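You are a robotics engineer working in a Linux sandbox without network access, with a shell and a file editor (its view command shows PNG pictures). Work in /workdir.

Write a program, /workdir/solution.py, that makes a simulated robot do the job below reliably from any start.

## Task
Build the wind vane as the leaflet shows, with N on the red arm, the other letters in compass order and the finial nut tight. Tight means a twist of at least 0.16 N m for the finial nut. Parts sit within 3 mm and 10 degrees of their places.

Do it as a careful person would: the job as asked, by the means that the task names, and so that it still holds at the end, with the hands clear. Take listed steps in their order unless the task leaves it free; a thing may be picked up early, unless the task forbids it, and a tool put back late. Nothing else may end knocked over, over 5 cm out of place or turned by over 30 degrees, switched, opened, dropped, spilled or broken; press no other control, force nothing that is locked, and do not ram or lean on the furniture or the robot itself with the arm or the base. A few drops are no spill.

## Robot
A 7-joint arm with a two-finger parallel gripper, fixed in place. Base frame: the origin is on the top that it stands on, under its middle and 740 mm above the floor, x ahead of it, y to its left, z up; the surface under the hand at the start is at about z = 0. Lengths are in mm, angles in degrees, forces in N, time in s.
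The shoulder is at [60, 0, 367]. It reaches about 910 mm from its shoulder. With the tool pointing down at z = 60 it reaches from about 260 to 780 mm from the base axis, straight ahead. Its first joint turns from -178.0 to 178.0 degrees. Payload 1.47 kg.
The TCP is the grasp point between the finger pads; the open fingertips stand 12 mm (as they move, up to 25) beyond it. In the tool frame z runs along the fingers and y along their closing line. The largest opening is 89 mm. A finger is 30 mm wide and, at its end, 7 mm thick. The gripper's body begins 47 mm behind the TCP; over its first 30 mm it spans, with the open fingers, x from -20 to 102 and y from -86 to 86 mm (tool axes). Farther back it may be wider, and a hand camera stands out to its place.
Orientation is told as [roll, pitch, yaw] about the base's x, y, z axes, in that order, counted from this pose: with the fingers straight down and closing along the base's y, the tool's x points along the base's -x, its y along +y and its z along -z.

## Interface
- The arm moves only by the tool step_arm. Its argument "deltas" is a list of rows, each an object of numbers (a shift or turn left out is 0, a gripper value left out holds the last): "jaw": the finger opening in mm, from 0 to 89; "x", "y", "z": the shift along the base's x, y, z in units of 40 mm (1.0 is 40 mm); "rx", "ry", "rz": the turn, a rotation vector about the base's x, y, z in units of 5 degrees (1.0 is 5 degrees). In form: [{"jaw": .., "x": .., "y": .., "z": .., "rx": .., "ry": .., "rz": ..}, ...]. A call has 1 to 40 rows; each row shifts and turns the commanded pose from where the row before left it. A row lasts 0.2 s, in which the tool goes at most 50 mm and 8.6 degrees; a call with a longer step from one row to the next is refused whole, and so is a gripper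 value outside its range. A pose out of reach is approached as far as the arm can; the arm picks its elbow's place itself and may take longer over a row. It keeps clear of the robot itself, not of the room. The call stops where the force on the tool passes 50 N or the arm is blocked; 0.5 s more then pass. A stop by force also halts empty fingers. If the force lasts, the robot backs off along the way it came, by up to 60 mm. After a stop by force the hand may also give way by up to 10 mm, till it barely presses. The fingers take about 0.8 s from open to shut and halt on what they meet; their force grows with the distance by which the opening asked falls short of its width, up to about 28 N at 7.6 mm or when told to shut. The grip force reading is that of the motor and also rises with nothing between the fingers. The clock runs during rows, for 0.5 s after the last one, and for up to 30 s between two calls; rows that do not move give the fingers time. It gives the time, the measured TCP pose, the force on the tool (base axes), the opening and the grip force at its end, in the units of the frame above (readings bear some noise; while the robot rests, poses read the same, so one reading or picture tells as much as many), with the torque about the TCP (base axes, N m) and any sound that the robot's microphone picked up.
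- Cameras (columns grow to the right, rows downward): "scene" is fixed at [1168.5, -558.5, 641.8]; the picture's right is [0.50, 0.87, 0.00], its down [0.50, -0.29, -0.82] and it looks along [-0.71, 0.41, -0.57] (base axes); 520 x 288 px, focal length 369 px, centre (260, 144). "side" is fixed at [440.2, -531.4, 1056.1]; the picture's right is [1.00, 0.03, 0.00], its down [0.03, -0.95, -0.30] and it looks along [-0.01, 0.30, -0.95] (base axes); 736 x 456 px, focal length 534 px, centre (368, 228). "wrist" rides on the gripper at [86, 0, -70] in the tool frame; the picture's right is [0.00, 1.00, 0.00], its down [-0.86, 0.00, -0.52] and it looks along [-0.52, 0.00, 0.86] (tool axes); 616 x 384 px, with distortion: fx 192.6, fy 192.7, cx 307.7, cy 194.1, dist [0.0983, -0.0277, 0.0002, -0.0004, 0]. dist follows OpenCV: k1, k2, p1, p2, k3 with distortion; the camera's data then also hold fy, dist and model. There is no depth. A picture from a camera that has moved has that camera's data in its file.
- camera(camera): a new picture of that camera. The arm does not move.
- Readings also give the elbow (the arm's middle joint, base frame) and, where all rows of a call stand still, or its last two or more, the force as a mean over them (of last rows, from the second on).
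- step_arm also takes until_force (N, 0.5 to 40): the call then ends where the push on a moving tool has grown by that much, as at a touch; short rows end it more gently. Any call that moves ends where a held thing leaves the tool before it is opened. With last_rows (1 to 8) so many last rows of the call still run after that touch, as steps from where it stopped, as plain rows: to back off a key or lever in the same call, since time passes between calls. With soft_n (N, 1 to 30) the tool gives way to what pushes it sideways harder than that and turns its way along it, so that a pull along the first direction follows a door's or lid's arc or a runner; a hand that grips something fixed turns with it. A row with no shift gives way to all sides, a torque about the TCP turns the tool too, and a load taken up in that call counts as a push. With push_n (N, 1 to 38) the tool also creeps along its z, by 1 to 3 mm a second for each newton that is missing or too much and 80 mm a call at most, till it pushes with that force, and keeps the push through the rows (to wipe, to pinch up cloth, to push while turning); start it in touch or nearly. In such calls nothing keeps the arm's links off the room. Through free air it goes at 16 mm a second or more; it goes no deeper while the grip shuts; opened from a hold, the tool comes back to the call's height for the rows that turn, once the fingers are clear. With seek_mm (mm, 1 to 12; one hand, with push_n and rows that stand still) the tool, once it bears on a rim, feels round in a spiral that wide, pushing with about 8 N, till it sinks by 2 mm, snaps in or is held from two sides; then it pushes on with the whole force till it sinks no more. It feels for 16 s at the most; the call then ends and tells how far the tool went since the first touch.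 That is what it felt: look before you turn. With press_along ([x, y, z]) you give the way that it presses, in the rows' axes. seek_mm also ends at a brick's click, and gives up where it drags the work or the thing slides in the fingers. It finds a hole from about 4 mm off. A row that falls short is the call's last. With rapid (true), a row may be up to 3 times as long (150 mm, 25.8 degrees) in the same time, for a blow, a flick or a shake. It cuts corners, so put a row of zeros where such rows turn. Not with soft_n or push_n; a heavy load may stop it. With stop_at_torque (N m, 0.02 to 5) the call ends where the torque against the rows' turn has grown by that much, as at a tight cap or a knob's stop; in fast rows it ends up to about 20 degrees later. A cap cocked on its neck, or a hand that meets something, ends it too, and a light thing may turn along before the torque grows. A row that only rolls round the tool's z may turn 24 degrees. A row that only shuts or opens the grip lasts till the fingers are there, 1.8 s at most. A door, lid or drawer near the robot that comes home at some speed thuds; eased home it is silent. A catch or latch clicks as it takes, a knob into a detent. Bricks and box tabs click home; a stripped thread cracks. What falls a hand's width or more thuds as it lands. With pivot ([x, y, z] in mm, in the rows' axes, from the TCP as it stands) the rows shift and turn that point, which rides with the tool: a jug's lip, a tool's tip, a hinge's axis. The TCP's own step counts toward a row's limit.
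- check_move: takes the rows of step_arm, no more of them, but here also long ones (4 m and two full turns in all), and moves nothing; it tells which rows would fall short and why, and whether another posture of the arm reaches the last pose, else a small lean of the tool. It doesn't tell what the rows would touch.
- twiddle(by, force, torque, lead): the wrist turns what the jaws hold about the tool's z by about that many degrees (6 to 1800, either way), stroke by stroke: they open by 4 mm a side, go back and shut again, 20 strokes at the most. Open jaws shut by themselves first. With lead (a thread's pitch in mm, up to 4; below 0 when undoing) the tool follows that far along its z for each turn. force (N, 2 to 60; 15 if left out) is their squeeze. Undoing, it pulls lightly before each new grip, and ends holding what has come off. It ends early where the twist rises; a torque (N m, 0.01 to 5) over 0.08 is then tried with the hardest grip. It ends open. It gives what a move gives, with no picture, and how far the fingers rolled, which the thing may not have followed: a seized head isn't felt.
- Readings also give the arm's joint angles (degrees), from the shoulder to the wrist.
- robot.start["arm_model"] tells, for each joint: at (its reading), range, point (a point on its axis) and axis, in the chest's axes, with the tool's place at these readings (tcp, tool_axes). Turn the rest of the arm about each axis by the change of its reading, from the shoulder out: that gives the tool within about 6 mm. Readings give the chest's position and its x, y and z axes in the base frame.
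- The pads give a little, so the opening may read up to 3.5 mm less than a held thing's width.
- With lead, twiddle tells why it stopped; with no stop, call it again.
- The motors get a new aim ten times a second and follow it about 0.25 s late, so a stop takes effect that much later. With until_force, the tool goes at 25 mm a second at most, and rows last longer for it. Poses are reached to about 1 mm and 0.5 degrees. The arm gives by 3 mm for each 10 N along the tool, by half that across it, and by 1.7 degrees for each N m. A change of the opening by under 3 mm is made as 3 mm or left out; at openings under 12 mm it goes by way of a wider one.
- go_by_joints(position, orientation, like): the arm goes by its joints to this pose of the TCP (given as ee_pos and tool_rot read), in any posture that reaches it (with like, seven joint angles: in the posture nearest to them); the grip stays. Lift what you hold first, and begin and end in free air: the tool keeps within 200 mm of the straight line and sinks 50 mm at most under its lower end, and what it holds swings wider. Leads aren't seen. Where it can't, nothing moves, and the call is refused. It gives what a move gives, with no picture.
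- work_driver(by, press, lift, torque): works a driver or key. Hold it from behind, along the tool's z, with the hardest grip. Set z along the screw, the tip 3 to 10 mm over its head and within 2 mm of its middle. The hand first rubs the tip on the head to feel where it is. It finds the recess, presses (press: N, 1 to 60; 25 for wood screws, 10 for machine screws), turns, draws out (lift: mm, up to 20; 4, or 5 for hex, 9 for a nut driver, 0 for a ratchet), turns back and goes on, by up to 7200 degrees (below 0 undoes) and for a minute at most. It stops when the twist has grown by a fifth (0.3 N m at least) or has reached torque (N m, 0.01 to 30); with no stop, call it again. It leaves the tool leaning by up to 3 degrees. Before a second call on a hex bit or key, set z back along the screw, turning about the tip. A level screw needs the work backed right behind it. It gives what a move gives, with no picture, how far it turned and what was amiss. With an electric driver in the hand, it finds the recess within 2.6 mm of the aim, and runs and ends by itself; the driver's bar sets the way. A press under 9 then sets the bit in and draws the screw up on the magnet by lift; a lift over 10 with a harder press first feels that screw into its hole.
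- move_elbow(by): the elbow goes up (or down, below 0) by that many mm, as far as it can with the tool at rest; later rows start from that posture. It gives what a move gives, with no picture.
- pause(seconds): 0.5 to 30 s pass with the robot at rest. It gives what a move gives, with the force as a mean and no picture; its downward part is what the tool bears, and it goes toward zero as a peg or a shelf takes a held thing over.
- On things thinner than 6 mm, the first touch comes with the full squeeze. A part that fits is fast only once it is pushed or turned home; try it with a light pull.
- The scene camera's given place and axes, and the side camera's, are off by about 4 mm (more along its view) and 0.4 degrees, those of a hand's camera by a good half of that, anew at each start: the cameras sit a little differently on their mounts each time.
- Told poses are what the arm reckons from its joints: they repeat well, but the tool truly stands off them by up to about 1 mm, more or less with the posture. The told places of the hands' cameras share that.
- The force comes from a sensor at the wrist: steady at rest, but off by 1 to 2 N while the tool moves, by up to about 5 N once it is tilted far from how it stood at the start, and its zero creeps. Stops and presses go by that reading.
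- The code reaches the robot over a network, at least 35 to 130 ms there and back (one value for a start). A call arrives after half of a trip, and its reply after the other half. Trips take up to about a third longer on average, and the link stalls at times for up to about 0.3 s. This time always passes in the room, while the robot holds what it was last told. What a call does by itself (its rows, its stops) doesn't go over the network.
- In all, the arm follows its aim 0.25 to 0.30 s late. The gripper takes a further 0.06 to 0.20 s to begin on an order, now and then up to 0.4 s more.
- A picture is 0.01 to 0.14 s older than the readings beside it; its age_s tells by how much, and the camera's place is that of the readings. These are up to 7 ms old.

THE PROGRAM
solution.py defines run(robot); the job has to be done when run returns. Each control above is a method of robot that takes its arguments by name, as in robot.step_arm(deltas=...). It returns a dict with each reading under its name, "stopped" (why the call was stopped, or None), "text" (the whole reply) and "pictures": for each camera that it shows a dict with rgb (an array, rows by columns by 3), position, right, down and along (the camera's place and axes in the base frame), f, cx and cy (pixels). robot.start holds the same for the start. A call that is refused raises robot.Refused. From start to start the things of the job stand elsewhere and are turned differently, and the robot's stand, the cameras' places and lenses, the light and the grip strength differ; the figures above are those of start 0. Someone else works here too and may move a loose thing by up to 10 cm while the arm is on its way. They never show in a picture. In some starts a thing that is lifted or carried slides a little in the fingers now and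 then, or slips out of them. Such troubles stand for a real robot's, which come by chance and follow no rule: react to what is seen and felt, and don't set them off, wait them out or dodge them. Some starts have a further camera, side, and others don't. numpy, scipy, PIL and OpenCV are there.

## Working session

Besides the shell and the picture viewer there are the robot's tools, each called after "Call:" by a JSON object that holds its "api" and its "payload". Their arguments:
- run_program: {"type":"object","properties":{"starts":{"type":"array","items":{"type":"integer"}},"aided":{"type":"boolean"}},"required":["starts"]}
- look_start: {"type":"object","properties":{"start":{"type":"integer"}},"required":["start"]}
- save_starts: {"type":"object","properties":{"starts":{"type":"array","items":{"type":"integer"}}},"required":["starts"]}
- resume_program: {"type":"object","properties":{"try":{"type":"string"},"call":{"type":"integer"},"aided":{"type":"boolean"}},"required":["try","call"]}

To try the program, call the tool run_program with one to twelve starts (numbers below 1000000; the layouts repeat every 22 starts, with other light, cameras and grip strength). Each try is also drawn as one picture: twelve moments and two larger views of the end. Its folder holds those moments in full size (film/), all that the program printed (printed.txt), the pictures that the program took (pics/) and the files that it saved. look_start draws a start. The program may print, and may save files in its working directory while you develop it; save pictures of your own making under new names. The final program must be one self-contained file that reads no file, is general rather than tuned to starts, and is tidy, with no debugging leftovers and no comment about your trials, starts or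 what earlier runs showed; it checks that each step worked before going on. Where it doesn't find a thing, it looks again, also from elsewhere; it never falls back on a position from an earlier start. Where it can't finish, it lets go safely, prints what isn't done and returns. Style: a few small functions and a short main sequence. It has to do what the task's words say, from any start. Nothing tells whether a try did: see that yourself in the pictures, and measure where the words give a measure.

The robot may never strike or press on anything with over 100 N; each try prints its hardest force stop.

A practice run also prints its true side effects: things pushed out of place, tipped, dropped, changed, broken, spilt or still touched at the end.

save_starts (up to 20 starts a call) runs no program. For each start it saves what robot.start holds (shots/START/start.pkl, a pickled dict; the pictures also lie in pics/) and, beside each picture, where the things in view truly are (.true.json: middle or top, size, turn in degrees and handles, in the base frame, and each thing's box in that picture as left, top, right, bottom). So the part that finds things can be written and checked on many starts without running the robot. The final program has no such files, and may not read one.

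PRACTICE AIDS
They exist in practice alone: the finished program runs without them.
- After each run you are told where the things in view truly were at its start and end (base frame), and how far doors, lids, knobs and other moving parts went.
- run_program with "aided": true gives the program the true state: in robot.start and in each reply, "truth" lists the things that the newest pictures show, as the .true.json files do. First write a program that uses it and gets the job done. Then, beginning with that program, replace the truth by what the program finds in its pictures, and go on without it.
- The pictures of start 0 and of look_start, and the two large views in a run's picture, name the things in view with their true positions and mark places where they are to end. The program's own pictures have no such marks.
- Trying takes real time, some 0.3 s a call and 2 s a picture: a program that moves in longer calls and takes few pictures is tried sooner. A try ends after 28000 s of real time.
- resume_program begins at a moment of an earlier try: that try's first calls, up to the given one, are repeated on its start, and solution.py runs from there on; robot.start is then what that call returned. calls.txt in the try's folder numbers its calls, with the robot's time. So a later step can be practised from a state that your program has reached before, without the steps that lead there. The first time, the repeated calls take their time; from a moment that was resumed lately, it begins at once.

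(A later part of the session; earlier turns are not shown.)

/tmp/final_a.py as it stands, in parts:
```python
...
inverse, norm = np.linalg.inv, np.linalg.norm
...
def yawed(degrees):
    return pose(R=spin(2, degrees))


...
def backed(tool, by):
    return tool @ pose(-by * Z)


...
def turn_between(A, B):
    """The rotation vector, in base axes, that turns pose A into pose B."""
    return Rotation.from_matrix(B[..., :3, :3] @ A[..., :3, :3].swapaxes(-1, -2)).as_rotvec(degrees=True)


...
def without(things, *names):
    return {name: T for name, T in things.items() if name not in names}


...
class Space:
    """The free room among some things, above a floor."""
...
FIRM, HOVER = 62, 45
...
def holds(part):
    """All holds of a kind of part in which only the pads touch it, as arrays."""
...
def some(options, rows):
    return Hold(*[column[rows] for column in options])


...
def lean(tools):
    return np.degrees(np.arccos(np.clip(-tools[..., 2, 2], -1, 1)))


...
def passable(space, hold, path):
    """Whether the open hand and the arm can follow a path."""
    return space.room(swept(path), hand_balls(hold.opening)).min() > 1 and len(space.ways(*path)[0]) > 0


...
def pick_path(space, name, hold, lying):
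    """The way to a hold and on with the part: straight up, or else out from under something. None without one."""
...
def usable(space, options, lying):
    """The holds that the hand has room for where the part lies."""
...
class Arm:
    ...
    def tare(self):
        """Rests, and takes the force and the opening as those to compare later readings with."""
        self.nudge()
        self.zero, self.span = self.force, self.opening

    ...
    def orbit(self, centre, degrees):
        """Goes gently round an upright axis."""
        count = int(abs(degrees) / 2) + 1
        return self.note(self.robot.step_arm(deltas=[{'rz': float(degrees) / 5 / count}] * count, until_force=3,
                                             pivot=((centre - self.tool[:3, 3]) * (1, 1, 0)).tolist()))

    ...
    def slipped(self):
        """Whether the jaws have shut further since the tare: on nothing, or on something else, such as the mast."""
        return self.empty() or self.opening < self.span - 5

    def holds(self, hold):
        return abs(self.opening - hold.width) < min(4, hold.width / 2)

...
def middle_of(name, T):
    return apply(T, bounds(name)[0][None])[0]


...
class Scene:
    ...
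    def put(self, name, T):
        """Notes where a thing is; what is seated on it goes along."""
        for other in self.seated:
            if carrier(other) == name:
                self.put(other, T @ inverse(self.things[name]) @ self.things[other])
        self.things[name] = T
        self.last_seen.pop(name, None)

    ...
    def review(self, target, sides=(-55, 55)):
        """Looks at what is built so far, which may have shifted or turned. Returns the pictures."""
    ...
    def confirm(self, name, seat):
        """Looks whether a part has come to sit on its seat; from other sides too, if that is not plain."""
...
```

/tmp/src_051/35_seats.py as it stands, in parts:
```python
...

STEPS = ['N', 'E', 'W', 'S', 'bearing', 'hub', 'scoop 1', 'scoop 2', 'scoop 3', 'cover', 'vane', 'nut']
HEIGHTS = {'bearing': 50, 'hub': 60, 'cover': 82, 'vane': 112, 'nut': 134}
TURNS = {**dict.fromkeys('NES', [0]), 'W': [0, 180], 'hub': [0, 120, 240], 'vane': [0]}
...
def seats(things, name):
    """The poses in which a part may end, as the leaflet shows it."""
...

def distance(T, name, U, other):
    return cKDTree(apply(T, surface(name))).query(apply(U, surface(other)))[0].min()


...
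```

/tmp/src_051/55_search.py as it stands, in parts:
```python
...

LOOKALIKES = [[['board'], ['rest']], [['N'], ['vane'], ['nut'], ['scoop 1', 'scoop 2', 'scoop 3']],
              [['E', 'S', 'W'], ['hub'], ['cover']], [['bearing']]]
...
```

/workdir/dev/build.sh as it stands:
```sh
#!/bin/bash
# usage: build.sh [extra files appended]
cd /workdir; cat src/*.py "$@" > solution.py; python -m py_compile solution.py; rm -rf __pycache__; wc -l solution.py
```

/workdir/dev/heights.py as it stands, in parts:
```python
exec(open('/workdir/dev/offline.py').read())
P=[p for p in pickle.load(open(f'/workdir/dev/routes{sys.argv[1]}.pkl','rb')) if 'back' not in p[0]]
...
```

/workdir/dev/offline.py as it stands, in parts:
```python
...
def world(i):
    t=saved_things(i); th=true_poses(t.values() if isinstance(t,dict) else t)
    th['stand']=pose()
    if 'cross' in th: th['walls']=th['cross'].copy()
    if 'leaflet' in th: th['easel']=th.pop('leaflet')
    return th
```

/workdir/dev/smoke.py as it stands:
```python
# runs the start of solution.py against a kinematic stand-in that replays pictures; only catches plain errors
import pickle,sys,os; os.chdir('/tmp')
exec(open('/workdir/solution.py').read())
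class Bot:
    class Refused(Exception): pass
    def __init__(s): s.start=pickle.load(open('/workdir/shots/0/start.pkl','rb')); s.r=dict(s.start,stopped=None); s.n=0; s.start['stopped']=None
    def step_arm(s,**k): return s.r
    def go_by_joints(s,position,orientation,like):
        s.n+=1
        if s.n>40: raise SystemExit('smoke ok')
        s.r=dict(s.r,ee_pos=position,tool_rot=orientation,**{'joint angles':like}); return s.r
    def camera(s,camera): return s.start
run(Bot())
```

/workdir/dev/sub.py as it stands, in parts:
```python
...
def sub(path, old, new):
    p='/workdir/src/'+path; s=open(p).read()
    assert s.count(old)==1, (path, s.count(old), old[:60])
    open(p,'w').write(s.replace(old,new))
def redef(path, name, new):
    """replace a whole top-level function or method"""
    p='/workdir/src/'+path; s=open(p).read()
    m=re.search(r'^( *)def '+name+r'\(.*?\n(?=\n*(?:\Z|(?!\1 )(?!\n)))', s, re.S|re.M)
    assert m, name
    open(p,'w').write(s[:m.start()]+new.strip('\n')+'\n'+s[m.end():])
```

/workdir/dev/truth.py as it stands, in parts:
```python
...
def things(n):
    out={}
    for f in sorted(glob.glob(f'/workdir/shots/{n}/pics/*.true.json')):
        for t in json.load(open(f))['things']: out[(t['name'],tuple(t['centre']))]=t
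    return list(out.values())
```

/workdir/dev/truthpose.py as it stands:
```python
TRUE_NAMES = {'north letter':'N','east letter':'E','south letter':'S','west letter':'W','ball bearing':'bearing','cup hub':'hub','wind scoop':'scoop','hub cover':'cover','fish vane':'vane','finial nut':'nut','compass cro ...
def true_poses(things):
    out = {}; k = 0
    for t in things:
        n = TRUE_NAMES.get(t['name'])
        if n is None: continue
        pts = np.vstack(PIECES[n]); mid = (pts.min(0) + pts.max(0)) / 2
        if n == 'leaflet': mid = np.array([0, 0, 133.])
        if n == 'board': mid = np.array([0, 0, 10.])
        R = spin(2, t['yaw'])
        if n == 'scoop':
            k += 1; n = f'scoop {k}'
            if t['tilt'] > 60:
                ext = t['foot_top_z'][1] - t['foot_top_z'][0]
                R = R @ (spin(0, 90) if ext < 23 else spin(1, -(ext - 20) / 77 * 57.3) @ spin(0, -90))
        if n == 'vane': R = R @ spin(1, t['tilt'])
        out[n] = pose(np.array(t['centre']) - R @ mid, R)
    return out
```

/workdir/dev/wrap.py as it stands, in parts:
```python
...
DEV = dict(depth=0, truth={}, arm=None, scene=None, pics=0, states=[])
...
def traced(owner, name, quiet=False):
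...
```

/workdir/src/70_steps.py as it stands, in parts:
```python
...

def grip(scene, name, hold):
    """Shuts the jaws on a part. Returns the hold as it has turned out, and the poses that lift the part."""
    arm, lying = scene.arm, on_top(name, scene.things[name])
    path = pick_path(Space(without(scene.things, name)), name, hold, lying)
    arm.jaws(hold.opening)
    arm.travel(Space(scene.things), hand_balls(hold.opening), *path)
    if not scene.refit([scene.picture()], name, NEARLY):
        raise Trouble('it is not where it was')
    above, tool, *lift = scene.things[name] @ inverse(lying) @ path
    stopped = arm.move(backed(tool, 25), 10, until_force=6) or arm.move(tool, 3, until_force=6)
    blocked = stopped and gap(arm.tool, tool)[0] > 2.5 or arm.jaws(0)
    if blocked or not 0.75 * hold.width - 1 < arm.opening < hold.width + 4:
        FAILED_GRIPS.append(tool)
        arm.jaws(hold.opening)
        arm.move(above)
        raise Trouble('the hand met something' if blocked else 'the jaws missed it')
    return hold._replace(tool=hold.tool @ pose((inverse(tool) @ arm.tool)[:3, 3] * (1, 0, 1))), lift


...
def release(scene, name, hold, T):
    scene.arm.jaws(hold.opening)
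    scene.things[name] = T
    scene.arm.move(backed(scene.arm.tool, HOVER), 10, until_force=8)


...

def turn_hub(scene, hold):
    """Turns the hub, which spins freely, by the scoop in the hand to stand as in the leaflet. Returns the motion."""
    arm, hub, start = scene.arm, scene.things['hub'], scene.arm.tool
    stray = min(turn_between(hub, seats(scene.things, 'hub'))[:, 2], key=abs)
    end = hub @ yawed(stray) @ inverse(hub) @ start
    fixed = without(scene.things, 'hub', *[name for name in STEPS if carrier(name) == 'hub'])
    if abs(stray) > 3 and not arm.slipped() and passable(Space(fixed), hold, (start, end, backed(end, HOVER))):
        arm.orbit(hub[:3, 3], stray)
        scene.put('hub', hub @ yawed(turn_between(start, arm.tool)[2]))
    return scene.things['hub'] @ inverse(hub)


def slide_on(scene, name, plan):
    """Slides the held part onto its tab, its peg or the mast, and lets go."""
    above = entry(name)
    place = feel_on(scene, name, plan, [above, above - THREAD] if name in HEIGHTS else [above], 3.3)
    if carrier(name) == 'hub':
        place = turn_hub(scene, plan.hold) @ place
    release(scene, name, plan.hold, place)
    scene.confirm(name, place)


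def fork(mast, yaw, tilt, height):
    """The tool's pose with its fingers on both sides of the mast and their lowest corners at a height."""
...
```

Call:
{"api": "run_program", "payload": {"starts": [200,201,202,203,204,205,206,207,208,209,210,211]}}

```text
start 200: the program ran to its end; ended at 1735 s after 984 calls; force stops 0; side effects: none; picture: runs/053_start200/film.png
truly, at the start (base frame, mm): north letter middle [664.0, -315.0, 27.0], turned -137.0 degrees; east letter middle [464.0, -387.0, 27.0], turned -56.0 degrees; south letter middle [767.0, -461.0, 27.0], turned 47.0 degrees; west letter middle [759.0, -182.0, 27.0], turned -152.0 degrees; ball bearing middle [691.0, -446.0, 5.0], turned 106.0 degrees; cup hub middle [745.0, -332.0, 11.0], turned 14.0 degrees; wind scoop middle [293.0, 57.0, 16.0], turned -131.0 degrees; wind scoop middle [376.0, -69.0, 9.0], turned 55.0 degrees; wind scoop middle [332.0, -290.0, 9.0], turned 170.0 degrees; hub cover middle [194.0, -117.0, 15.0], turned -65.0 degrees; fish vane middle [521.0, 35.0, 20.0], turned 152.0 degrees; finial nut middle [379.0, 143.0, 14.0], turned -63.0 degrees; cup board middle [313.0, -17.0, 10.0], turned 127.0 degrees
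truly, at the end (base frame, mm): north letter middle [431.0, -276.0, 41.0], turned 136.0 degrees; east letter middle [431.0, -127.0, 41.0], turned 136.0 degrees; south letter middle [579.0, -127.0, 41.0], turned 136.0 degrees; west letter middle [580.0, -275.0, 41.0], turned 134.0 degrees; ball bearing middle [505.0, -201.0, 55.0], turned -50.0 degrees; cup hub middle [505.0, -202.0, 71.0], turned -105.0 degrees; wind scoop middle [538.0, -166.0, 85.0], turned 45.0 degrees; wind scoop middle [519.0, -248.0, 85.0], turned -75.0 degrees; wind scoop middle [458.0, -191.0, 85.0], turned 165.0 degrees; hub cover middle [505.0, -201.0, 97.0], turned -70.0 degrees; fish vane middle [513.0, -209.0, 132.0], turned 135.0 degrees; finial nut middle [505.0, -201.0, 148.0], turned -19.0 degrees; compass cross middle [505.0, -201.0, 73.0], turned 135.0 degrees; vane rest middle [627.0, -82.0, 12.0], turned 135.0 degrees; leaflet middle [313.0, -477.0, 133.0], turned 130.0 degrees; cup board middle [313.0, -17.0, 10.0], turned 127.0 degrees
S: it slipped out
The wind vane is built.

start 201: the program ran to its end; ended at 1645 s after 950 calls; force stops 0; side effects: none; picture: runs/053_start201/film.png
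truly, at the start (base frame, mm): north letter middle [683.0, -309.0, 27.0], turned 146.0 degrees; east letter middle [762.0, -65.0, 27.0], turned -122.0 degrees; south letter middle [776.0, -224.0, 27.0], turned 46.0 degrees; west letter middle [702.0, -96.0, 27.0], turned 84.0 degrees; ball bearing middle [778.0, 10.0, 5.0], turned 37.0 degrees; cup hub middle [804.0, -153.0, 11.0], turned -160.0 degrees; wind scoop middle [315.0, -128.0, 21.0], turned -47.0 degrees; wind scoop middle [289.0, 24.0, 9.0], turned 94.0 degrees; wind scoop middle [577.0, -282.0, 9.0], turned 23.0 degrees; hub cover middle [230.0, -341.0, 15.0], turned 62.0 degrees; fish vane middle [516.0, 71.0, 20.0], turned -174.0 degrees; finial nut middle [132.0, -198.0, 14.0], turned -179.0 degrees; vane rest middle [540.0, 27.0, 12.0], turned 179.0 degrees; compass cross middle [550.0, -135.0, 73.0], turned -180.0 degrees; cup board middle [298.0, -187.0, 10.0], turned 171.0 degrees
truly, at the end (base frame, mm): north letter middle [548.0, -240.0, 41.0], turned -178.0 degrees; east letter middle [442.0, -136.0, 41.0], turned -179.0 degrees; south letter middle [547.0, -30.0, 41.0], turned -180.0 degrees; west letter middle [652.0, -134.0, 41.0], turned 0.0 degrees; ball bearing middle [547.0, -135.0, 55.0], turned -176.0 degrees; cup hub middle [547.0, -134.0, 71.0], turned 177.0 degrees; wind scoop middle [548.0, -86.0, 85.0], turned 86.0 degrees; wind scoop middle [589.0, -159.0, 85.0], turned -33.0 degrees; wind scoop middle [504.0, -158.0, 85.0], turned -153.0 degrees; hub cover middle [547.0, -135.0, 97.0], turned 18.0 degrees; fish vane middle [558.0, -135.0, 132.0], turned -180.0 degrees; finial nut middle [547.0, -135.0, 148.0], turned 28.0 degrees; compass cross middle [547.0, -135.0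, 73.0], turned -180.0 degrees; vane rest middle [540.0, 27.0, 12.0], turned 179.0 degrees; leaflet middle [568.0, -468.0, 133.0], turned 177.0 degrees; cup board middle [297.0, -187.0, 10.0], turned 171.0 degrees
The wind vane is built.

start 202: the program ran to its end; ended at 1587 s after 900 calls; force stops 0; side effects: none; picture: runs/053_start202/film.png
truly, at the start (base frame, mm): north letter middle [650.0, 354.0, 27.0], turned 2.0 degrees; east letter middle [598.0, 483.0, 27.0], turned 133.0 degrees; south letter middle [491.0, 523.0, 27.0], turned -99.0 degrees; west letter middle [684.0, 401.0, 27.0], turned -60.0 degrees; ball bearing middle [425.0, 101.0, 5.0], turned 6.0 degrees; cup hub middle [582.0, 558.0, 11.0], turned 114.0 degrees; wind scoop middle [290.0, -3.0, 9.0], turned 146.0 degrees; wind scoop middle [306.0, 102.0, 30.0], turned 170.0 degrees; wind scoop middle [208.0, 45.0, 9.0], turned -137.0 degrees; hub cover middle [452.0, 27.0, 15.0], turned -79.0 degrees; fish vane middle [287.0, 347.0, 32.0], turned 42.0 degrees; finial nut middle [284.0, 262.0, 14.0], turned 68.0 degrees; vane rest middle [306.0, 389.0, 12.0], turned -133.0 degrees; compass cross middle [484.0, 293.0, 73.0], turned -135.0 degrees; cup board middle [256.0, 134.0, 10.0], turned -128.0 degrees
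truly, at the end (base frame, mm): north letter middle [559.0, 218.0, 41.0], turned -135.0 degrees; east letter middle [411.0, 219.0, 41.0], turned -135.0 degrees; south letter middle [411.0, 367.0, 41.0], turned -135.0 degrees; west letter middle [558.0, 367.0, 41.0], turned 45.0 degrees; ball bearing middle [485.0, 293.0, 55.0], turned 16.0 degrees; cup hub middle [485.0, 293.0, 71.0], turned -134.0 degrees; wind scoop middle [475.0, 245.0, 85.0], turned -104.0 degrees; wind scoop middle [449.0, 325.0, 85.0], turned 136.0 degrees; wind scoop middle [530.0, 308.0, 85.0], turned 16.0 degrees; hub cover middle [485.0, 293.0, 97.0], turned 119.0 degrees; fish vane middle [492.0, 300.0, 132.0], turned -135.0 degrees; finial nut middle [485.0, 293.0, 148.0], turned -162.0 degrees; compass cross middle [485.0, 293.0, 73.0], turned -135.0 degrees; leaflet middle [755.0, 64.0, 133.0], turned -136.0 degrees; vane rest middle [306.0, 389.0, 12.0], turned -133.0 degrees; cup board middle [256.0, 134.0, 10.0], turned -128.0 degrees
The wind vane is built.

start 203: the program ran to its end; ended at 1640 s after 898 calls; force stops 0; side effects: none; picture: runs/053_start203/film.png
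truly, at the start (base frame, mm): north letter middle [25.0, -222.0, 27.0], turned -62.0 degrees; east letter middle [83.0, -278.0, 27.0], turned 91.0 degrees; south letter middle [120.0, -173.0, 27.0], turned 109.0 degrees; west letter middle [95.0, -327.0, 27.0], turned -10.0 degrees; ball bearing middle [261.0, -61.0, 5.0], turned 100.0 degrees; cup hub middle [113.0, -393.0, 11.0], turned 10.0 degrees; wind scoop middle [660.0, -101.0, 9.0], turned -60.0 degrees; wind scoop middle [592.0, -268.0, 21.0], turned 80.0 degrees; wind scoop middle [632.0, -395.0, 9.0], turned -44.0 degrees; hub cover middle [752.0, -43.0, 15.0], turned 125.0 degrees; fish vane middle [320.0, -379.0, 32.0], turned -175.0 degrees; finial nut middle [509.0, -295.0, 14.0], turned -148.0 degrees; leaflet middle [373.0, 139.0, 133.0], turned -2.0 degrees; compass cross middle [350.0, -215.0, 73.0], turned 0.0 degrees; cup board middle [614.0, -277.0, 10.0], turned -5.0 degrees
truly, at the end (base frame, mm): north letter middle [350.0, -109.0, 41.0], turned 0.0 degrees; east letter middle [454.0, -214.0, 41.0], turned 0.0 degrees; south letter middle [350.0, -319.0, 41.0], turned 0.0 degrees; west letter middle [245.0, -213.0, 41.0], turned 0.0 degrees; ball bearing middle [349.0, -214.0, 55.0], turned -141.0 degrees; cup hub middle [349.0, -213.0, 71.0], turned -125.0 degrees; wind scoop middle [347.0, -262.0, 85.0], turned -95.0 degrees; wind scoop middle [392.0, -191.0, 85.0], turned 25.0 degrees; wind scoop middle [308.0, -187.0, 85.0], turned 145.0 degrees; hub cover middle [350.0, -214.0, 97.0], turned 16.0 degrees; fish vane middle [338.0, -214.0, 132.0], turned 0.0 degrees; finial nut middle [349.0, -214.0, 148.0], turned 56.0 degrees; compass cross middle [349.0, -214.0, 73.0],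 turned 0.0 degrees; vane rest middle [356.0, -381.0, 12.0], turned -3.0 degrees; cup board middle [615.0, -276.0, 10.0], turned -5.0 degrees
The wind vane is built.

start 204: the program ran to its end; ended at 1710 s after 933 calls; force stops 0; side effects: none; picture: runs/053_start204/film.png
truly, at the start (base frame, mm): north letter middle [46.0, -178.0, 27.0], turned -127.0 degrees; east letter middle [189.0, -40.0, 27.0], turned -161.0 degrees; south letter middle [192.0, -377.0, 27.0], turned -49.0 degrees; west letter middle [259.0, 65.0, 27.0], turned 51.0 degrees; ball bearing middle [488.0, -129.0, 5.0], turned -50.0 degrees; cup hub middle [403.0, -41.0, 11.0], turned 58.0 degrees; wind scoop middle [573.0, -427.0, 9.0], turned 43.0 degrees; wind scoop middle [652.0, -416.0, 9.0], turned 106.0 degrees; wind scoop middle [446.0, -359.0, 14.0], turned 121.0 degrees; hub cover middle [730.0, -331.0, 15.0], turned -134.0 degrees; fish vane middle [355.0, -445.0, 20.0], turned 124.0 degrees; finial nut middle [614.0, -348.0, 14.0], turned 87.0 degrees; leaflet middle [619.0, -29.0, 133.0], turned -49.0 degrees; compass cross middle [343.0, -223.0, 73.0], turned -45.0 degrees
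truly, at the end (base frame, mm): north letter middle [416.0, -148.0, 41.0], turned -45.0 degrees; east letter middle [416.0, -296.0, 41.0], turned -45.0 degrees; south letter middle [268.0, -297.0, 41.0], turned -45.0 degrees; west letter middle [268.0, -149.0, 41.0], turned -45.0 degrees; ball bearing middle [342.0, -222.0, 55.0], turned 136.0 degrees; cup hub middle [342.0, -222.0, 71.0], turned -172.0 degrees; wind scoop middle [332.0, -175.0, 85.0], turned 99.0 degrees; wind scoop middle [305.0, -253.0, 85.0], turned -142.0 degrees; wind scoop middle [387.0, -239.0, 85.0], turned -22.0 degrees; hub cover middle [342.0, -222.0, 97.0], turned 1.0 degrees; fish vane middle [334.0, -215.0, 132.0], turned -45.0 degrees; finial nut middle [342.0, -222.0, 148.0], turned 175.0 degrees; compass cross middle [342.0, -222.0, 73.0], turned -45.0 degrees; vane rest middle [223.0, -343.0, 12.0], turned -45.0 degrees; cup board middle [488.0, -413.0, 10.0], turned -45.0 degrees; leaflet middle [619.0, -29.0, 133.0], turned -49.0 degrees
The wind vane is built.

start 205: the program ran to its end; ended at 1861 s after 1044 calls; force stops 0; side effects: none; picture: runs/053_start205/film.png
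truly, at the start (base frame, mm): north letter middle [255.0, 147.0, 27.0], turned -179.0 degrees; east letter middle [376.0, 298.0, 27.0], turned -79.0 degrees; south letter middle [452.0, -27.0, 27.0], turned -43.0 degrees; west letter middle [404.0, -86.0, 27.0], turned -59.0 degrees; ball bearing middle [316.0, 101.0, 5.0], turned 65.0 degrees; cup hub middle [291.0, -44.0, 11.0], turned 121.0 degrees; wind scoop middle [598.0, 444.0, 9.0], turned 59.0 degrees; wind scoop middle [655.0, 388.0, 14.0], turned 61.0 degrees; wind scoop middle [695.0, 138.0, 9.0], turned 129.0 degrees; hub cover middle [541.0, 601.0, 15.0], turned -54.0 degrees; fish vane middle [585.0, 52.0, 32.0], turned 45.0 degrees; finial nut middle [550.0, 464.0, 14.0], turned -75.0 degrees; leaflet middle [232.0, 400.0, 133.0], turned 37.0 degrees; compass cross middle [470.0, 166.0, 73.0], turned 45.0 degrees; cup board middle [656.0, 302.0, 10.0], turned 40.0 degrees
truly, at the end (base frame, mm): north letter middle [395.0, 241.0, 41.0], turned 45.0 degrees; east letter middle [544.0, 241.0, 41.0], turned 45.0 degrees; south letter middle [543.0, 93.0, 41.0], turned 46.0 degrees; west letter middle [395.0, 93.0, 41.0], turned -135.0 degrees; ball bearing middle [469.0, 167.0, 55.0], turned 71.0 degrees; cup hub middle [469.0, 167.0, 71.0], turned 43.0 degrees; wind scoop middle [504.0, 133.0, 85.0], turned -47.0 degrees; wind scoop middle [422.0, 154.0, 85.0], turned -167.0 degrees; wind scoop middle [481.0, 214.0, 85.0], turned 73.0 degrees; hub cover middle [469.0, 167.0, 97.0], turned -23.0 degrees; fish vane middle [462.0, 159.0, 132.0], turned 45.0 degrees; finial nut middle [469.0, 167.0, 148.0], turned 17.0 degrees; compass cross middle [469.0, 167.0, 73.0], turned 45.0 degrees;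 vane rest middle [584.0, 52.0, 12.0], turned 45.0 degrees; cup board middle [656.0, 302.0, 10.0], turned 40.0 degrees; leaflet middle [232.0, 400.0, 133.0], turned 37.0 degrees
S: the held thing left the tool; the commanded pose is now the measured one
hub: it slipped out
scoop 2: the jaws missed it
The wind vane is built.

start 206: the program ran to its end; ended at 1745 s after 952 calls; force stops 0; side effects: none; picture: runs/053_start206/film.png
truly, at the start (base frame, mm): north letter middle [279.0, 96.0, 27.0], turned 9.0 degrees; east letter middle [242.0, 272.0, 27.0], turned -63.0 degrees; south letter middle [168.0, -52.0, 27.0], turned 31.0 degrees; west letter middle [291.0, 20.0, 27.0], turned -153.0 degrees; ball bearing middle [347.0, -88.0, 5.0], turned -25.0 degrees; cup hub middle [191.0, 23.0, 11.0], turned 17.0 degrees; wind scoop middle [665.0, 193.0, 9.0], turned 164.0 degrees; wind scoop middle [729.0, 410.0, 9.0], turned -44.0 degrees; wind scoop middle [550.0, 614.0, 9.0], turned 19.0 degrees; hub cover middle [464.0, 452.0, 15.0], turned -38.0 degrees; fish vane middle [547.0, 40.0, 32.0], turned 45.0 degrees; finial nut middle [563.0, 440.0, 14.0], turned -123.0 degrees; vane rest middle [547.0, 40.0, 12.0], turned 45.0 degrees; compass cross middle [435.0, 202.0, 73.0], turned 45.0 degrees; cup board middle [639.0, 325.0, 10.0], turned 43.0 degrees
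truly, at the end (base frame, mm): north letter middle [360.0, 275.0, 41.0], turned 44.0 degrees; east letter middle [508.0, 276.0, 41.0], turned 44.0 degrees; south letter middle [509.0, 127.0, 41.0], turned 45.0 degrees; west letter middle [360.0, 128.0, 41.0], turned -136.0 degrees; ball bearing middle [434.0, 202.0, 55.0], turned 133.0 degrees; cup hub middle [434.0, 202.0, 71.0], turned 44.0 degrees; wind scoop middle [469.0, 168.0, 85.0], turned -46.0 degrees; wind scoop middle [446.0, 249.0, 85.0], turned 74.0 degrees; wind scoop middle [388.0, 188.0, 85.0], turned -165.0 degrees; hub cover middle [434.0, 202.0, 97.0], turned -65.0 degrees; fish vane middle [426.0, 194.0, 132.0], turned 45.0 degrees; finial nut middle [434.0, 202.0, 148.0], turned 6.0 degrees; compass cross middle [434.0, 202.0, 73.0], turned 45.0 degrees; vane rest middle [546.0, 40.0, 12.0], turned 45.0 degrees; cup board middle [639.0, 325.0, 10.0], turned 43.0 degrees; leaflet middle [190.0, 444.0, 133.0], turned 40.0 degrees
The wind vane is built.

start 207: the program ran to its end; ended at 1859 s after 1074 calls; force stops 0; side effects: none; picture: runs/053_start207/film.png
truly, at the start (base frame, mm): north letter middle [698.0, -198.0, 27.0], turned -180.0 degrees; east letter middle [722.0, 114.0, 27.0], turned -134.0 degrees; south letter middle [549.0, 189.0, 27.0], turned -7.0 degrees; west letter middle [808.0, -60.0, 27.0], turned 177.0 degrees; ball bearing middle [557.0, -218.0, 5.0], turned -27.0 degrees; cup hub middle [837.0, -208.0, 11.0], turned 177.0 degrees; wind scoop middle [315.0, 133.0, 9.0], turned 21.0 degrees; wind scoop middle [408.0, -47.0, 9.0], turned -61.0 degrees; wind scoop middle [367.0, -152.0, 9.0], turned -29.0 degrees; hub cover middle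 [217.0, -159.0, 15.0], turned -65.0 degrees; fish vane middle [560.0, 141.0, 32.0], turned -179.0 degrees; finial nut middle [486.0, -218.0, 14.0], turned 118.0 degrees; vane rest middle [561.0, 141.0, 12.0], turned -179.0 degrees; compass cross middle [550.0, -35.0, 73.0], turned -180.0 degrees; cup board middle [305.0, -15.0, 10.0], turned 180.0 degrees
truly, at the end (base frame, mm): north letter middle [547.0, -140.0, 41.0], turned -180.0 degrees; east letter middle [442.0, -34.0, 41.0], turned -180.0 degrees; south letter middle [547.0, 70.0, 41.0], turned -180.0 degrees; west letter middle [651.0, -35.0, 41.0], turned 179.0 degrees; ball bearing middle [546.0, -35.0, 55.0], turned 93.0 degrees; cup hub middle [546.0, -35.0, 71.0], turned 56.0 degrees; wind scoop middle [547.0, 14.0, 85.0], turned 86.0 degrees; wind scoop middle [504.0, -58.0, 85.0], turned -153.0 degrees; wind scoop middle [588.0, -59.0, 85.0], turned -33.0 degrees; hub cover middle [546.0, -35.0, 97.0], turned 4.0 degrees; fish vane middle [557.0, -35.0, 132.0], turned 180.0 degrees; finial nut middle [546.0, -35.0, 148.0], turned -28.0 degrees; compass cross middle [546.0, -35.0, 73.0], turned -180.0 degrees; leaflet middle [576.0, -373.0, 133.0], turned 175.0 degrees; vane rest middle [560.0, 141.0, 12.0], turned -179.0 degrees; cup board middle [305.0, -15.0, 10.0], turned 180.0 degrees
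E: the held thing left the tool; the commanded pose is now the measured one
scoop 3: it is not where it was
The wind vane is built.

start 208: the program ran to its end; ended at 1798 s after 1011 calls; force stops 0; side effects: none; picture: runs/053_start208/film.png
truly, at the start (base frame, mm): north letter middle [255.0, 88.0, 27.0], turned 129.0 degrees; east letter middle [225.0, -198.0, 27.0], turned -131.0 degrees; south letter middle [328.0, -178.0, 27.0], turned -84.0 degrees; west letter middle [267.0, -102.0, 27.0], turned -2.0 degrees; ball bearing middle [368.0, 292.0, 5.0], turned -109.0 degrees; cup hub middle [423.0, -139.0, 11.0], turned 134.0 degrees; wind scoop middle [541.0, 257.0, 12.0], turned -62.0 degrees; wind scoop middle [614.0, 145.0, 9.0], turned 139.0 degrees; wind scoop middle [576.0, 515.0, 9.0], turned 10.0 degrees; hub cover middle [493.0, 400.0, 15.0], turned 86.0 degrees; fish vane middle [544.0, -9.0, 32.0], turned 35.0 degrees; finial nut middle [743.0, 359.0, 14.0], turned 60.0 degrees; compass cross middle [435.0, 131.0, 73.0], turned 45.0 degrees; cup board middle [596.0, 291.0, 10.0], turned 39.0 degrees; leaflet middle [250.0, 431.0, 133.0], turned 38.0 degrees; vane rest middle [543.0, -10.0, 12.0], turned 35.0 degrees
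truly, at the end (base frame, mm): north letter middle [360.0, 205.0, 41.0], turned 45.0 degrees; east letter middle [508.0, 204.0, 41.0], turned 45.0 degrees; south letter middle [509.0, 56.0, 41.0], turned 44.0 degrees; west letter middle [361.0, 56.0, 41.0], turned 44.0 degrees; ball bearing middle [435.0, 130.0, 55.0], turned -39.0 degrees; cup hub middle [434.0, 130.0, 71.0], turned -77.0 degrees; wind scoop middle [446.0, 177.0, 85.0], turned 73.0 degrees; wind scoop middle [469.0, 96.0, 85.0], turned -47.0 degrees; wind scoop middle [388.0, 117.0, 85.0], turned -167.0 degrees; hub cover middle [435.0, 130.0, 97.0], turned 126.0 degrees; fish vane middle [427.0, 122.0, 132.0], turned 45.0 degrees; finial nut middle [435.0, 130.0, 148.0], turned -119.0 degrees; compass cross middle [435.0, 130.0, 73.0], turned 45.0 degrees; vane rest middle [543.0, -10.0, 12.0], turned 35.0 degrees; cup board middle [596.0, 291.0, 10.0], turned 39.0 degrees; leaflet middle [250.0, 431.0, 133.0], turned 38.0 degrees
The wind vane is built.

start 209: the program ran to its end; ended at 2253 s after 1262 calls; force stops 0; side effects: none; picture: runs/053_start209/film.png
truly, at the start (base frame, mm): north letter middle [249.0, -140.0, 27.0], turned 115.0 degrees; east letter middle [112.0, -195.0, 27.0], turned -89.0 degrees; south letter middle [313.0, -122.0, 27.0], turned 119.0 degrees; west letter middle [215.0, -78.0, 27.0], turned -61.0 degrees; ball bearing middle [196.0, 128.0, 5.0], turned -9.0 degrees; cup hub middle [220.0, -205.0, 11.0], turned 109.0 degrees; wind scoop middle [716.0, 153.0, 10.0], turned 72.0 degrees; wind scoop middle [300.0, 139.0, 15.0], turned 26.0 degrees; wind scoop middle [533.0, 226.0, 30.0], turned -114.0 degrees; hub cover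 middle [509.0, 329.0, 15.0], turned -39.0 degrees; fish vane middle [371.0, -230.0, 20.0], turned 51.0 degrees; finial nut middle [576.0, 398.0, 14.0], turned -166.0 degrees; leaflet middle [249.0, 366.0, 133.0], turned 69.0 degrees; compass cross middle [364.0, 60.0, 73.0], turned 45.0 degrees; cup board middle [602.0, 210.0, 10.0], turned 69.0 degrees
truly, at the end (base frame, mm): north letter middle [286.0, 133.0, 41.0], turned 45.0 degrees; east letter middle [434.0, 133.0, 41.0], turned 45.0 degrees; south letter middle [434.0, -15.0, 41.0], turned 45.0 degrees; west letter middle [286.0, -15.0, 41.0], turned 44.0 degrees; ball bearing middle [360.0, 59.0, 55.0], turned -48.0 degrees; cup hub middle [360.0, 59.0, 71.0], turned 164.0 degrees; wind scoop middle [394.0, 25.0, 85.0], turned -46.0 degrees; wind scoop middle [371.0, 106.0, 86.0], turned 74.0 degrees; wind scoop middle [313.0, 45.0, 85.0], turned -166.0 degrees; hub cover middle [359.0, 59.0, 97.0], turned -91.0 degrees; fish vane middle [352.0, 51.0, 132.0], turned 45.0 degrees; finial nut middle [360.0, 59.0, 148.0], turned -20.0 degrees; compass cross middle [360.0, 59.0, 73.0], turned 45.0 degrees; vane rest middle [448.0, -98.0, 12.0], turned 45.0 degrees; cup board middle [602.0, 210.0, 10.0], turned 69.0 degrees; leaflet middle [248.0, 367.0, 133.0], turned 69.0 degrees
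N: the held thing left the tool; the commanded pose is now the measured one
E: it does not go on
cover: it is not where it was
The wind vane is built.

start 210: the program ran to its end; ended at 2083 s after 1213 calls; force stops 0; side effects: none; picture: runs/053_start210/film.png
truly, at the start (base frame, mm): north letter middle [753.0, -241.0, 27.0], turned -87.0 degrees; east letter middle [492.0, 80.0, 27.0], turned 176.0 degrees; south letter middle [743.0, -135.0, 27.0], turned -66.0 degrees; west letter middle [751.0, -86.0, 27.0], turned -22.0 degrees; ball bearing middle [619.0, -313.0, 5.0], turned 109.0 degrees; cup hub middle [876.0, -157.0, 11.0], turned 147.0 degrees; wind scoop middle [200.0, -231.0, 9.0], turned -43.0 degrees; wind scoop middle [366.0, -93.0, 9.0], turned 90.0 degrees; wind scoop middle [305.0, -72.0, 21.0], turned -83.0 degrees; hub cover middle [222.0, -393.0, 15.0], turned 132.0 degrees; fish vane middle [778.0, 52.0, 20.0], turned 8.0 degrees; finial nut middle [377.0, 10.0, 14.0], turned 68.0 degrees; leaflet middle [573.0, -466.0, 133.0], turned 174.0 degrees; cup board middle [295.0, -128.0, 10.0], turned -179.0 degrees; compass cross middle [550.0, -135.0, 73.0], turned -180.0 degrees
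truly, at the end (base frame, mm): north letter middle [550.0, -240.0, 41.0], turned 180.0 degrees; east letter middle [445.0, -135.0, 41.0], turned 179.0 degrees; south letter middle [550.0, -30.0, 41.0], turned 179.0 degrees; west letter middle [654.0, -135.0, 41.0], turned 1.0 degrees; ball bearing middle [550.0, -135.0, 55.0], turned 70.0 degrees; cup hub middle [550.0, -135.0, 71.0], turned 56.0 degrees; wind scoop middle [507.0, -157.0, 85.0], turned -154.0 degrees; wind scoop middle [591.0, -160.0, 85.0], turned -34.0 degrees; wind scoop middle [551.0, -86.0, 85.0], turned 86.0 degrees; hub cover middle [550.0, -135.0, 97.0], turned -37.0 degrees; fish vane middle [561.0, -135.0, 132.0], turned 180.0 degrees; finial nut middle [550.0, -135.0, 148.0], turned 174.0 degrees; compass cross middle [550.0, -135.0, 73.0], turned 180.0 degrees; leaflet middle [573.0, -466.0, 133.0], turned 174.0 degrees; vane rest middle [550.0, 35.0, 12.0], turned 180.0 degrees; cup board middle [295.0, -128.0, 10.0], turned -179.0 degrees
scoop 2: the held thing left the tool; the commanded pose is now the measured one
scoop 2: the jaws missed it
scoop 2: the hand met something
scoop 3: out of reach
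The wind vane is built.

start 211: the program ran to its end; ended at 2693 s after 1543 calls; force stops 0; side effects: none; picture: runs/053_start211/film.png
truly, at the start (base frame, mm): north letter middle [734.0, -12.0, 27.0], turned 42.0 degrees; east letter middle [783.0, 346.0, 27.0], turned 156.0 degrees; south letter middle [737.0, 106.0, 27.0], turned -86.0 degrees; west letter middle [558.0, 390.0, 27.0], turned 0.0 degrees; ball bearing middle [709.0, 282.0, 5.0], turned -66.0 degrees; cup hub middle [782.0, 245.0, 11.0], turned 128.0 degrees; wind scoop middle [366.0, 230.0, 14.0], turned 12.0 degrees; wind scoop middle [556.0, 19.0, 9.0], turned 26.0 degrees; wind scoop middle [257.0, -68.0, 9.0], turned -127.0 degrees; hub cover middle [379.0, 45.0, 15.0], turned 82.0 degrees; fish vane middle [550.0, 333.0, 32.0], turned -175.0 degrees; finial nut middle [173.0, 50.0, 14.0], turned 179.0 degrees; cup board middle [305.0, 185.0, 10.0], turned -180.0 degrees; vane rest middle [551.0, 333.0, 12.0], turned -175.0 degrees
truly, at the end (base frame, mm): north letter middle [550.0, 61.0, 41.0], turned -180.0 degrees; east letter middle [445.0, 165.0, 41.0], turned -180.0 degrees; south letter middle [550.0, 271.0, 41.0], turned 179.0 degrees; west letter middle [655.0, 166.0, 41.0], turned 1.0 degrees; ball bearing middle [550.0, 165.0, 55.0], turned 1.0 degrees; cup hub middle [550.0, 165.0, 71.0], turned -82.0 degrees; wind scoop middle [566.0, 211.0, 85.0], turned 68.0 degrees; wind scoop middle [581.0, 129.0, 85.0], turned -52.0 degrees; wind scoop middle [502.0, 156.0, 85.0], turned -172.0 degrees; hub cover middle [550.0, 166.0, 97.0], turned 154.0 degrees; fish vane middle [561.0, 166.0, 132.0], turned -180.0 degrees; finial nut middle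 [550.0, 165.0, 148.0], turned -164.0 degrees; compass cross middle [550.0, 165.0, 73.0], turned -180.0 degrees; vane rest middle [551.0, 333.0, 12.0], turned -175.0 degrees; leaflet middle [571.0, -186.0, 133.0], turned -180.0 degrees; cup board middle [305.0, 185.0, 10.0], turned 180.0 degrees
S: the held thing left the tool; the commanded pose is now the measured one
scoop 1: the jaws missed it
scoop 1: it is not where it was
scoop 2: the held thing left the tool; the commanded pose is now the measured one
scoop 2: the held thing left the tool; the commanded pose is now the measured one
scoop 3: it does not go on
vane: the held thing left the tool; the commanded pose is now the measured one
The wind vane is built.
```

```bash
cd /workdir; md5sum solution.py; cp solution.py final_a.bak; for d in runs/04*_start* runs/05[01]_start*; do [ -f $d/log.txt ] && grep "spin hub" $d/log.txt | tail -1 | awk -v d=$d '{y=$NF; s=((y+420)%120)-60; if (s>7||s<-7) print d, s}'; done; ls -d runs/04*_start* runs/05[01]_start* | wc -l; ls runs/053_start211 runs/053_start211/film
```

```text
b6192225667dd92dc838206360526830  solution.py
runs/042_start131 47
runs/043_start160 -9
runs/050_start1042 -10
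runs/051_start175 -8
84
runs/053_start211:
calls.txt
film
film.png
pics
printed.txt
solution.py

runs/053_start211/film:
00_0s.png
01_55s.png
02_157s.png
03_245s.png
04_382s.png
05_585s.png
06_891s.png
07_1099s.png
08_1352s.png
09_1682s.png
10_2181s.png
11_2693s.png
```

View /workdir/runs/053_start211/film.png

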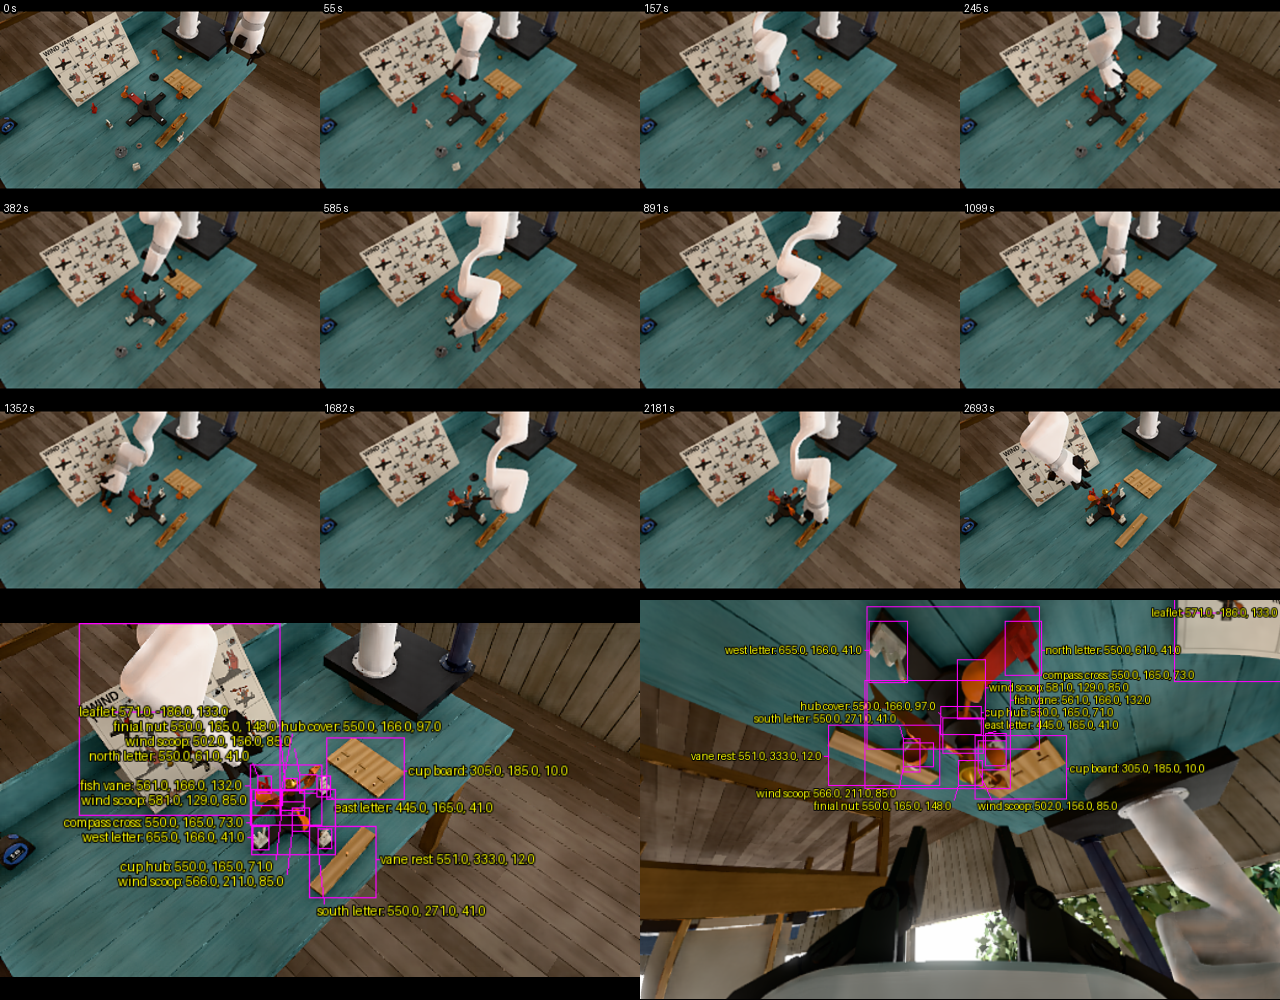

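```bash
cd /workdir && rm -f final_a.bak && cp -r src /tmp/src_053 && python - <<'EOF'
exec(open('dev/sub.py').read())
sub('35_seats.py', """STEPS = ['N', 'E', 'W', 'S', 'bearing', 'hub', 'scoop 1', 'scoop 2', 'scoop 3', 'cover', 'vane', 'nut']
""", """SCOOPS = ['scoop 1', 'scoop 2', 'scoop 3']
STEPS = ['N', 'E', 'W', 'S', 'bearing', 'hub', *SCOOPS, 'cover', 'vane', 'nut']
""")
sub('55_search.py', """LOOKALIKES = [[['board'], ['rest']], [['N'], ['vane'], ['nut'], ['scoop 1', 'scoop 2', 'scoop 3']],""",
 """LOOKALIKES = [[['board'], ['rest']], [['N'], ['vane'], ['nut'], SCOOPS],""")
sub('35_seats.py', """def distance(T, name, U, other):""", '''def stray(things):
    """How far the hub, which spins freely, has to turn to stand as in the leaflet."""
    return min(turn_between(things['hub'], seats(things, 'hub'))[:, 2], key=abs)


def turning_path(things, hold, tool):
    """The way on of a hand that holds a scoop and turns the hub right. None without room for it."""
    end = things['hub'] @ yawed(stray(things)) @ inverse(things['hub']) @ tool
    path = tool, end, backed(end, HOVER)
    return path if passable(Space(without(things, 'hub', *SCOOPS)), hold, path) else None


def turning_grips(things):
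    """Scoops on the hub by which it can be turned right, each with a hold and the hand's path."""
    for name in SCOOPS:
        space = Space(without(things, name))
        options = usable(space, holds('scoop'), things[name])
        for row in np.argsort(options.cost)[:120:4]:
            hold, tool = some(options, row), things[name] @ options.tool[row]
            if passable(space, hold, (backed(tool, HOVER), tool)) and (path := turning_path(things, hold, tool)):
                yield hold.cost, name, hold, (backed(tool, HOVER), *path)
                break


def distance(T, name, U, other):''')
redef('70_steps.py', 'turn_hub', '''def turn_hub(scene, hold):
    """Turns the hub by the scoop in the hand to stand as in the leaflet. Returns the motion."""
    arm, hub, start = scene.arm, scene.things['hub'], scene.arm.tool
    if abs(stray(scene.things)) > 3 and not arm.slipped() and turning_path(scene.things, hold, start):
        arm.orbit(hub[:3, 3], stray(scene.things))
        scene.put('hub', hub @ yawed(turn_between(start, arm.tool)[2]))
    return scene.things['hub'] @ inverse(hub)


def right_hub(scene):
    """Takes hold of a scoop again and turns the hub back, if it has spun away."""
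    if {*SCOOPS} <= {*scene.seated} and abs(stray(scene.things)) > 7 and (grips := [*turning_grips(scene.things)]):
        _, name, hold, path = min(grips)
        grip(scene, name, hold, path)
        scene.arm.tare()
        turn_hub(scene, hold)
        release(scene, name, hold, scene.things[name])
        scene.review(middle_of('hub', scene.things['hub']))
''')
sub('70_steps.py', """    release(scene, name, plan.hold, place)
    scene.confirm(name, place)
""", """    release(scene, name, plan.hold, place)
    scene.confirm(name, place)
    if name in ('cover', 'vane'):
        right_hub(scene)
""")
sub('70_steps.py', "def grip(scene, name, hold):", "def grip(scene, name, hold, path=None):")
sub('70_steps.py', "    path = pick_path(Space(without(scene.things, name)), name, hold, lying)", "    path = path or pick_path(Space(without(scene.things, name)), name, hold, lying)")
EOF
grep -n -B2 -A26 "^def turn_hub" src/70_steps.py; awk 'length>120' src/*.py
cat > /tmp/v.py <<'EOF'
exec(open('/workdir/dev/offline.py').read())
rng=np.random.default_rng(int(sys.argv[1]))
for i in range(int(sys.argv[1]),22,2):
    th=world(i)
    if 'cross' not in th: continue
    out=[]
    for upto in ('cover','vane','vane'):
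        t=dict(th); a=rng.choice([-1,1])*rng.uniform(8,58)
        for n in STEPS[:STEPS.index(upto)+1]:
            t[n]=seats(t,n)[0]
            if n=='hub': t[n]=t[n]@yawed(a)
        t0=time.time(); g=[*turning_grips(t)]
        out.append(f'{upto} {stray(t):.0f}: '+(f'{len(g)} c{min(g)[0]:.0f} w{min(g)[2].width:.0f} lean{lean(min(g)[3][1]):.0f} y{abs(min(g)[3][1][2,1]):.1f}' if g else 'NONE')+f' {time.time()-t0:.0f}s')
    print(i,' | '.join(out),flush=True)
EOF
(OMP_NUM_THREADS=1 timeout 550 python /tmp/v.py 0 > /tmp/l0.txt 2>&1 & OMP_NUM_THREADS=1 timeout 550 python /tmp/v.py 1 > /tmp/l1.txt 2>&1; wait); cat /tmp/l0.txt /tmp/l1.txt
```

```text
195-
196-
197:def turn_hub(scene, hold):
198-    """Turns the hub by the scoop in the hand to stand as in the leaflet. Returns the motion."""
199-    arm, hub, start = scene.arm, scene.things['hub'], scene.arm.tool
200-    if abs(stray(scene.things)) > 3 and not arm.slipped() and turning_path(scene.things, hold, start):
201-        arm.orbit(hub[:3, 3], stray(scene.things))
202-        scene.put('hub', hub @ yawed(turn_between(start, arm.tool)[2]))
203-    return scene.things['hub'] @ inverse(hub)
204-
205-
206-def right_hub(scene):
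207-    """Takes hold of a scoop again and turns the hub back, if it has spun away."""
208-    if {*SCOOPS} <= {*scene.seated} and abs(stray(scene.things)) > 7 and (grips := [*turning_grips(scene.things)]):
209-        _, name, hold, path = min(grips)
210-        grip(scene, name, hold, path)
211-        scene.arm.tare()
212-        turn_hub(scene, hold)
213-        release(scene, name, hold, scene.things[name])
214-        scene.review(middle_of('hub', scene.things['hub']))
215-
216-
217-def slide_on(scene, name, plan):
218-    """Slides the held part onto its tab, its peg or the mast, and lets go."""
219-    above = entry(name)
220-    place = feel_on(scene, name, plan, [above, above - THREAD] if name in HEIGHTS else [above], 3.3)
221-    if carrier(name) == 'hub':
222-        place = turn_hub(scene, plan.hold) @ place
223-    release(scene, name, plan.hold, place)
0 cover -21: 3 c11 w36 lean20 y0.0 9s | vane -10: 3 c11 w36 lean20 y0.0 7s | vane 49: 3 c11 w36 lean20 y0.0 8s
2 cover 54: 3 c11 w36 lean20 y0.0 6s | vane -44: 3 c11 w36 lean20 y0.0 6s | vane -35: 3 c11 w36 lean20 y0.0 4s
4 cover -49: 3 c11 w36 lean20 y0.0 4s | vane -8: 3 c11 w36 lean20 y0.0 5s | vane 10: 3 c11 w36 lean20 y0.0 5s
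6 cover -44: 3 c11 w36 lean20 y0.0 6s | vane -51: 2 c11 w36 lean20 y0.0 5s | vane 35: 3 c11 w36 lean20 y0.0 6s
8 cover 29: 3 c11 w36 lean20 y0.0 5s | vane 9: 3 c11 w36 lean20 y0.0 4s | vane 42: 2 c11 w36 lean20 y0.0 6s
10 cover 40: 3 c11 w36 lean20 y0.0 5s | vane 27: 3 c11 w36 lean20 y0.0 4s | vane -58: 2 c11 w36 lean20 y0.0 6s
12 cover -42: 3 c11 w36 lean20 y0.0 3s | vane -41: 3 c11 w36 lean20 y0.0 4s | vane -27: 3 c11 w36 lean20 y0.0 4s
14 cover -15: 3 c11 w36 lean20 y0.0 4s | vane -34: 3 c11 w36 lean20 y0.0 4s | vane -24: 3 c11 w36 lean20 y0.0 4s
16 cover 52: 3 c11 w36 lean20 y0.0 5s | vane 55: 2 c11 w36 lean20 y0.0 6s | vane -37: 3 c11 w36 lean20 y0.0 5s
18 cover 24: 3 c11 w36 lean20 y0.0 4s | vane -25: 3 c11 w36 lean20 y0.0 4s | vane -28: 3 c11 w36 lean20 y0.0 4s
20 cover 19: 3 c11 w36 lean20 y0.0 6s | vane -39: 3 c11 w36 lean20 y0.0 6s | vane 50: 2 c11 w36 lean20 y0.0 9s
1 cover 56: 3 c11 w36 lean20 y0.0 7s | vane -15: 3 c11 w36 lean20 y0.0 7s | vane -24: 3 c11 w36 lean20 y0.0 7s
3 cover -29: 3 c11 w36 lean20 y0.0 5s | vane 28: 3 c11 w36 lean20 y0.0 6s | vane -35: 3 c11 w36 lean20 y0.0 6s
5 cover 46: 3 c11 w36 lean20 y0.0 5s | vane 35: 2 c11 w36 lean20 y0.0 6s | vane -47: 2 c11 w36 lean20 y0.0 6s
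7 cover 23: 3 c11 w36 lean20 y0.0 4s | vane 15: 3 c11 w36 lean20 y0.0 4s | vane 28: 3 c11 w36 lean20 y0.0 5s
9 cover -21: 3 c11 w36 lean20 y0.0 7s | vane 46: 2 c11 w36 lean20 y0.0 10s | vane 32: 3 c11 w36 lean20 y0.0 10s
11 cover 57: 3 c11 w36 lean20 y0.0 6s | vane -44: 2 c11 w36 lean20 y0.0 6s | vane -35: 2 c11 w36 lean20 y0.0 5s
13 cover -16: 3 c11 w36 lean20 y0.0 5s | vane 56: 2 c11 w36 lean20 y0.0 9s | vane 14: 3 c11 w36 lean20 y0.0 8s
15 cover -39: 3 c11 w36 lean20 y0.0 6s | vane 39: 3 c11 w36 lean20 y0.0 10s | vane -54: 2 c11 w36 lean20 y0.0 9s
17 cover 34: 3 c11 w36 lean20 y0.0 5s | vane 31: 3 c11 w36 lean20 y0.0 5s | vane 40: 3 c11 w36 lean20 y0.0 5s
21 cover 51: 3 c11 w36 lean20 y0.0 5s | vane 21: 3 c11 w36 lean20 y0.0 4s | vane -50: 2 c11 w36 lean20 y0.0 6s
```

```bash
cd /workdir; cat > dev/askew.py <<'EOF'


# ======================== dev: leave the hub askew until the vane is on ========================
_stray = stray
def stray(things):
    seated = DEV['scene'].seated
    return (_stray(things) + (0 if 'vane' in seated else -38 if 'cover' in seated else 15) + 60) % 120 - 60
traced(globals(), 'right_hub')
EOF
dev/build.sh dev/truthpose.py dev/wrap.py && (OMP_NUM_THREADS=1 timeout 500 python dev/smoke.py 2>&1 | tail -3); dev/build.sh dev/truthpose.py dev/wrap.py dev/askew.py
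```

```text
2086 solution.py
smoke ok
2094 solution.py
```

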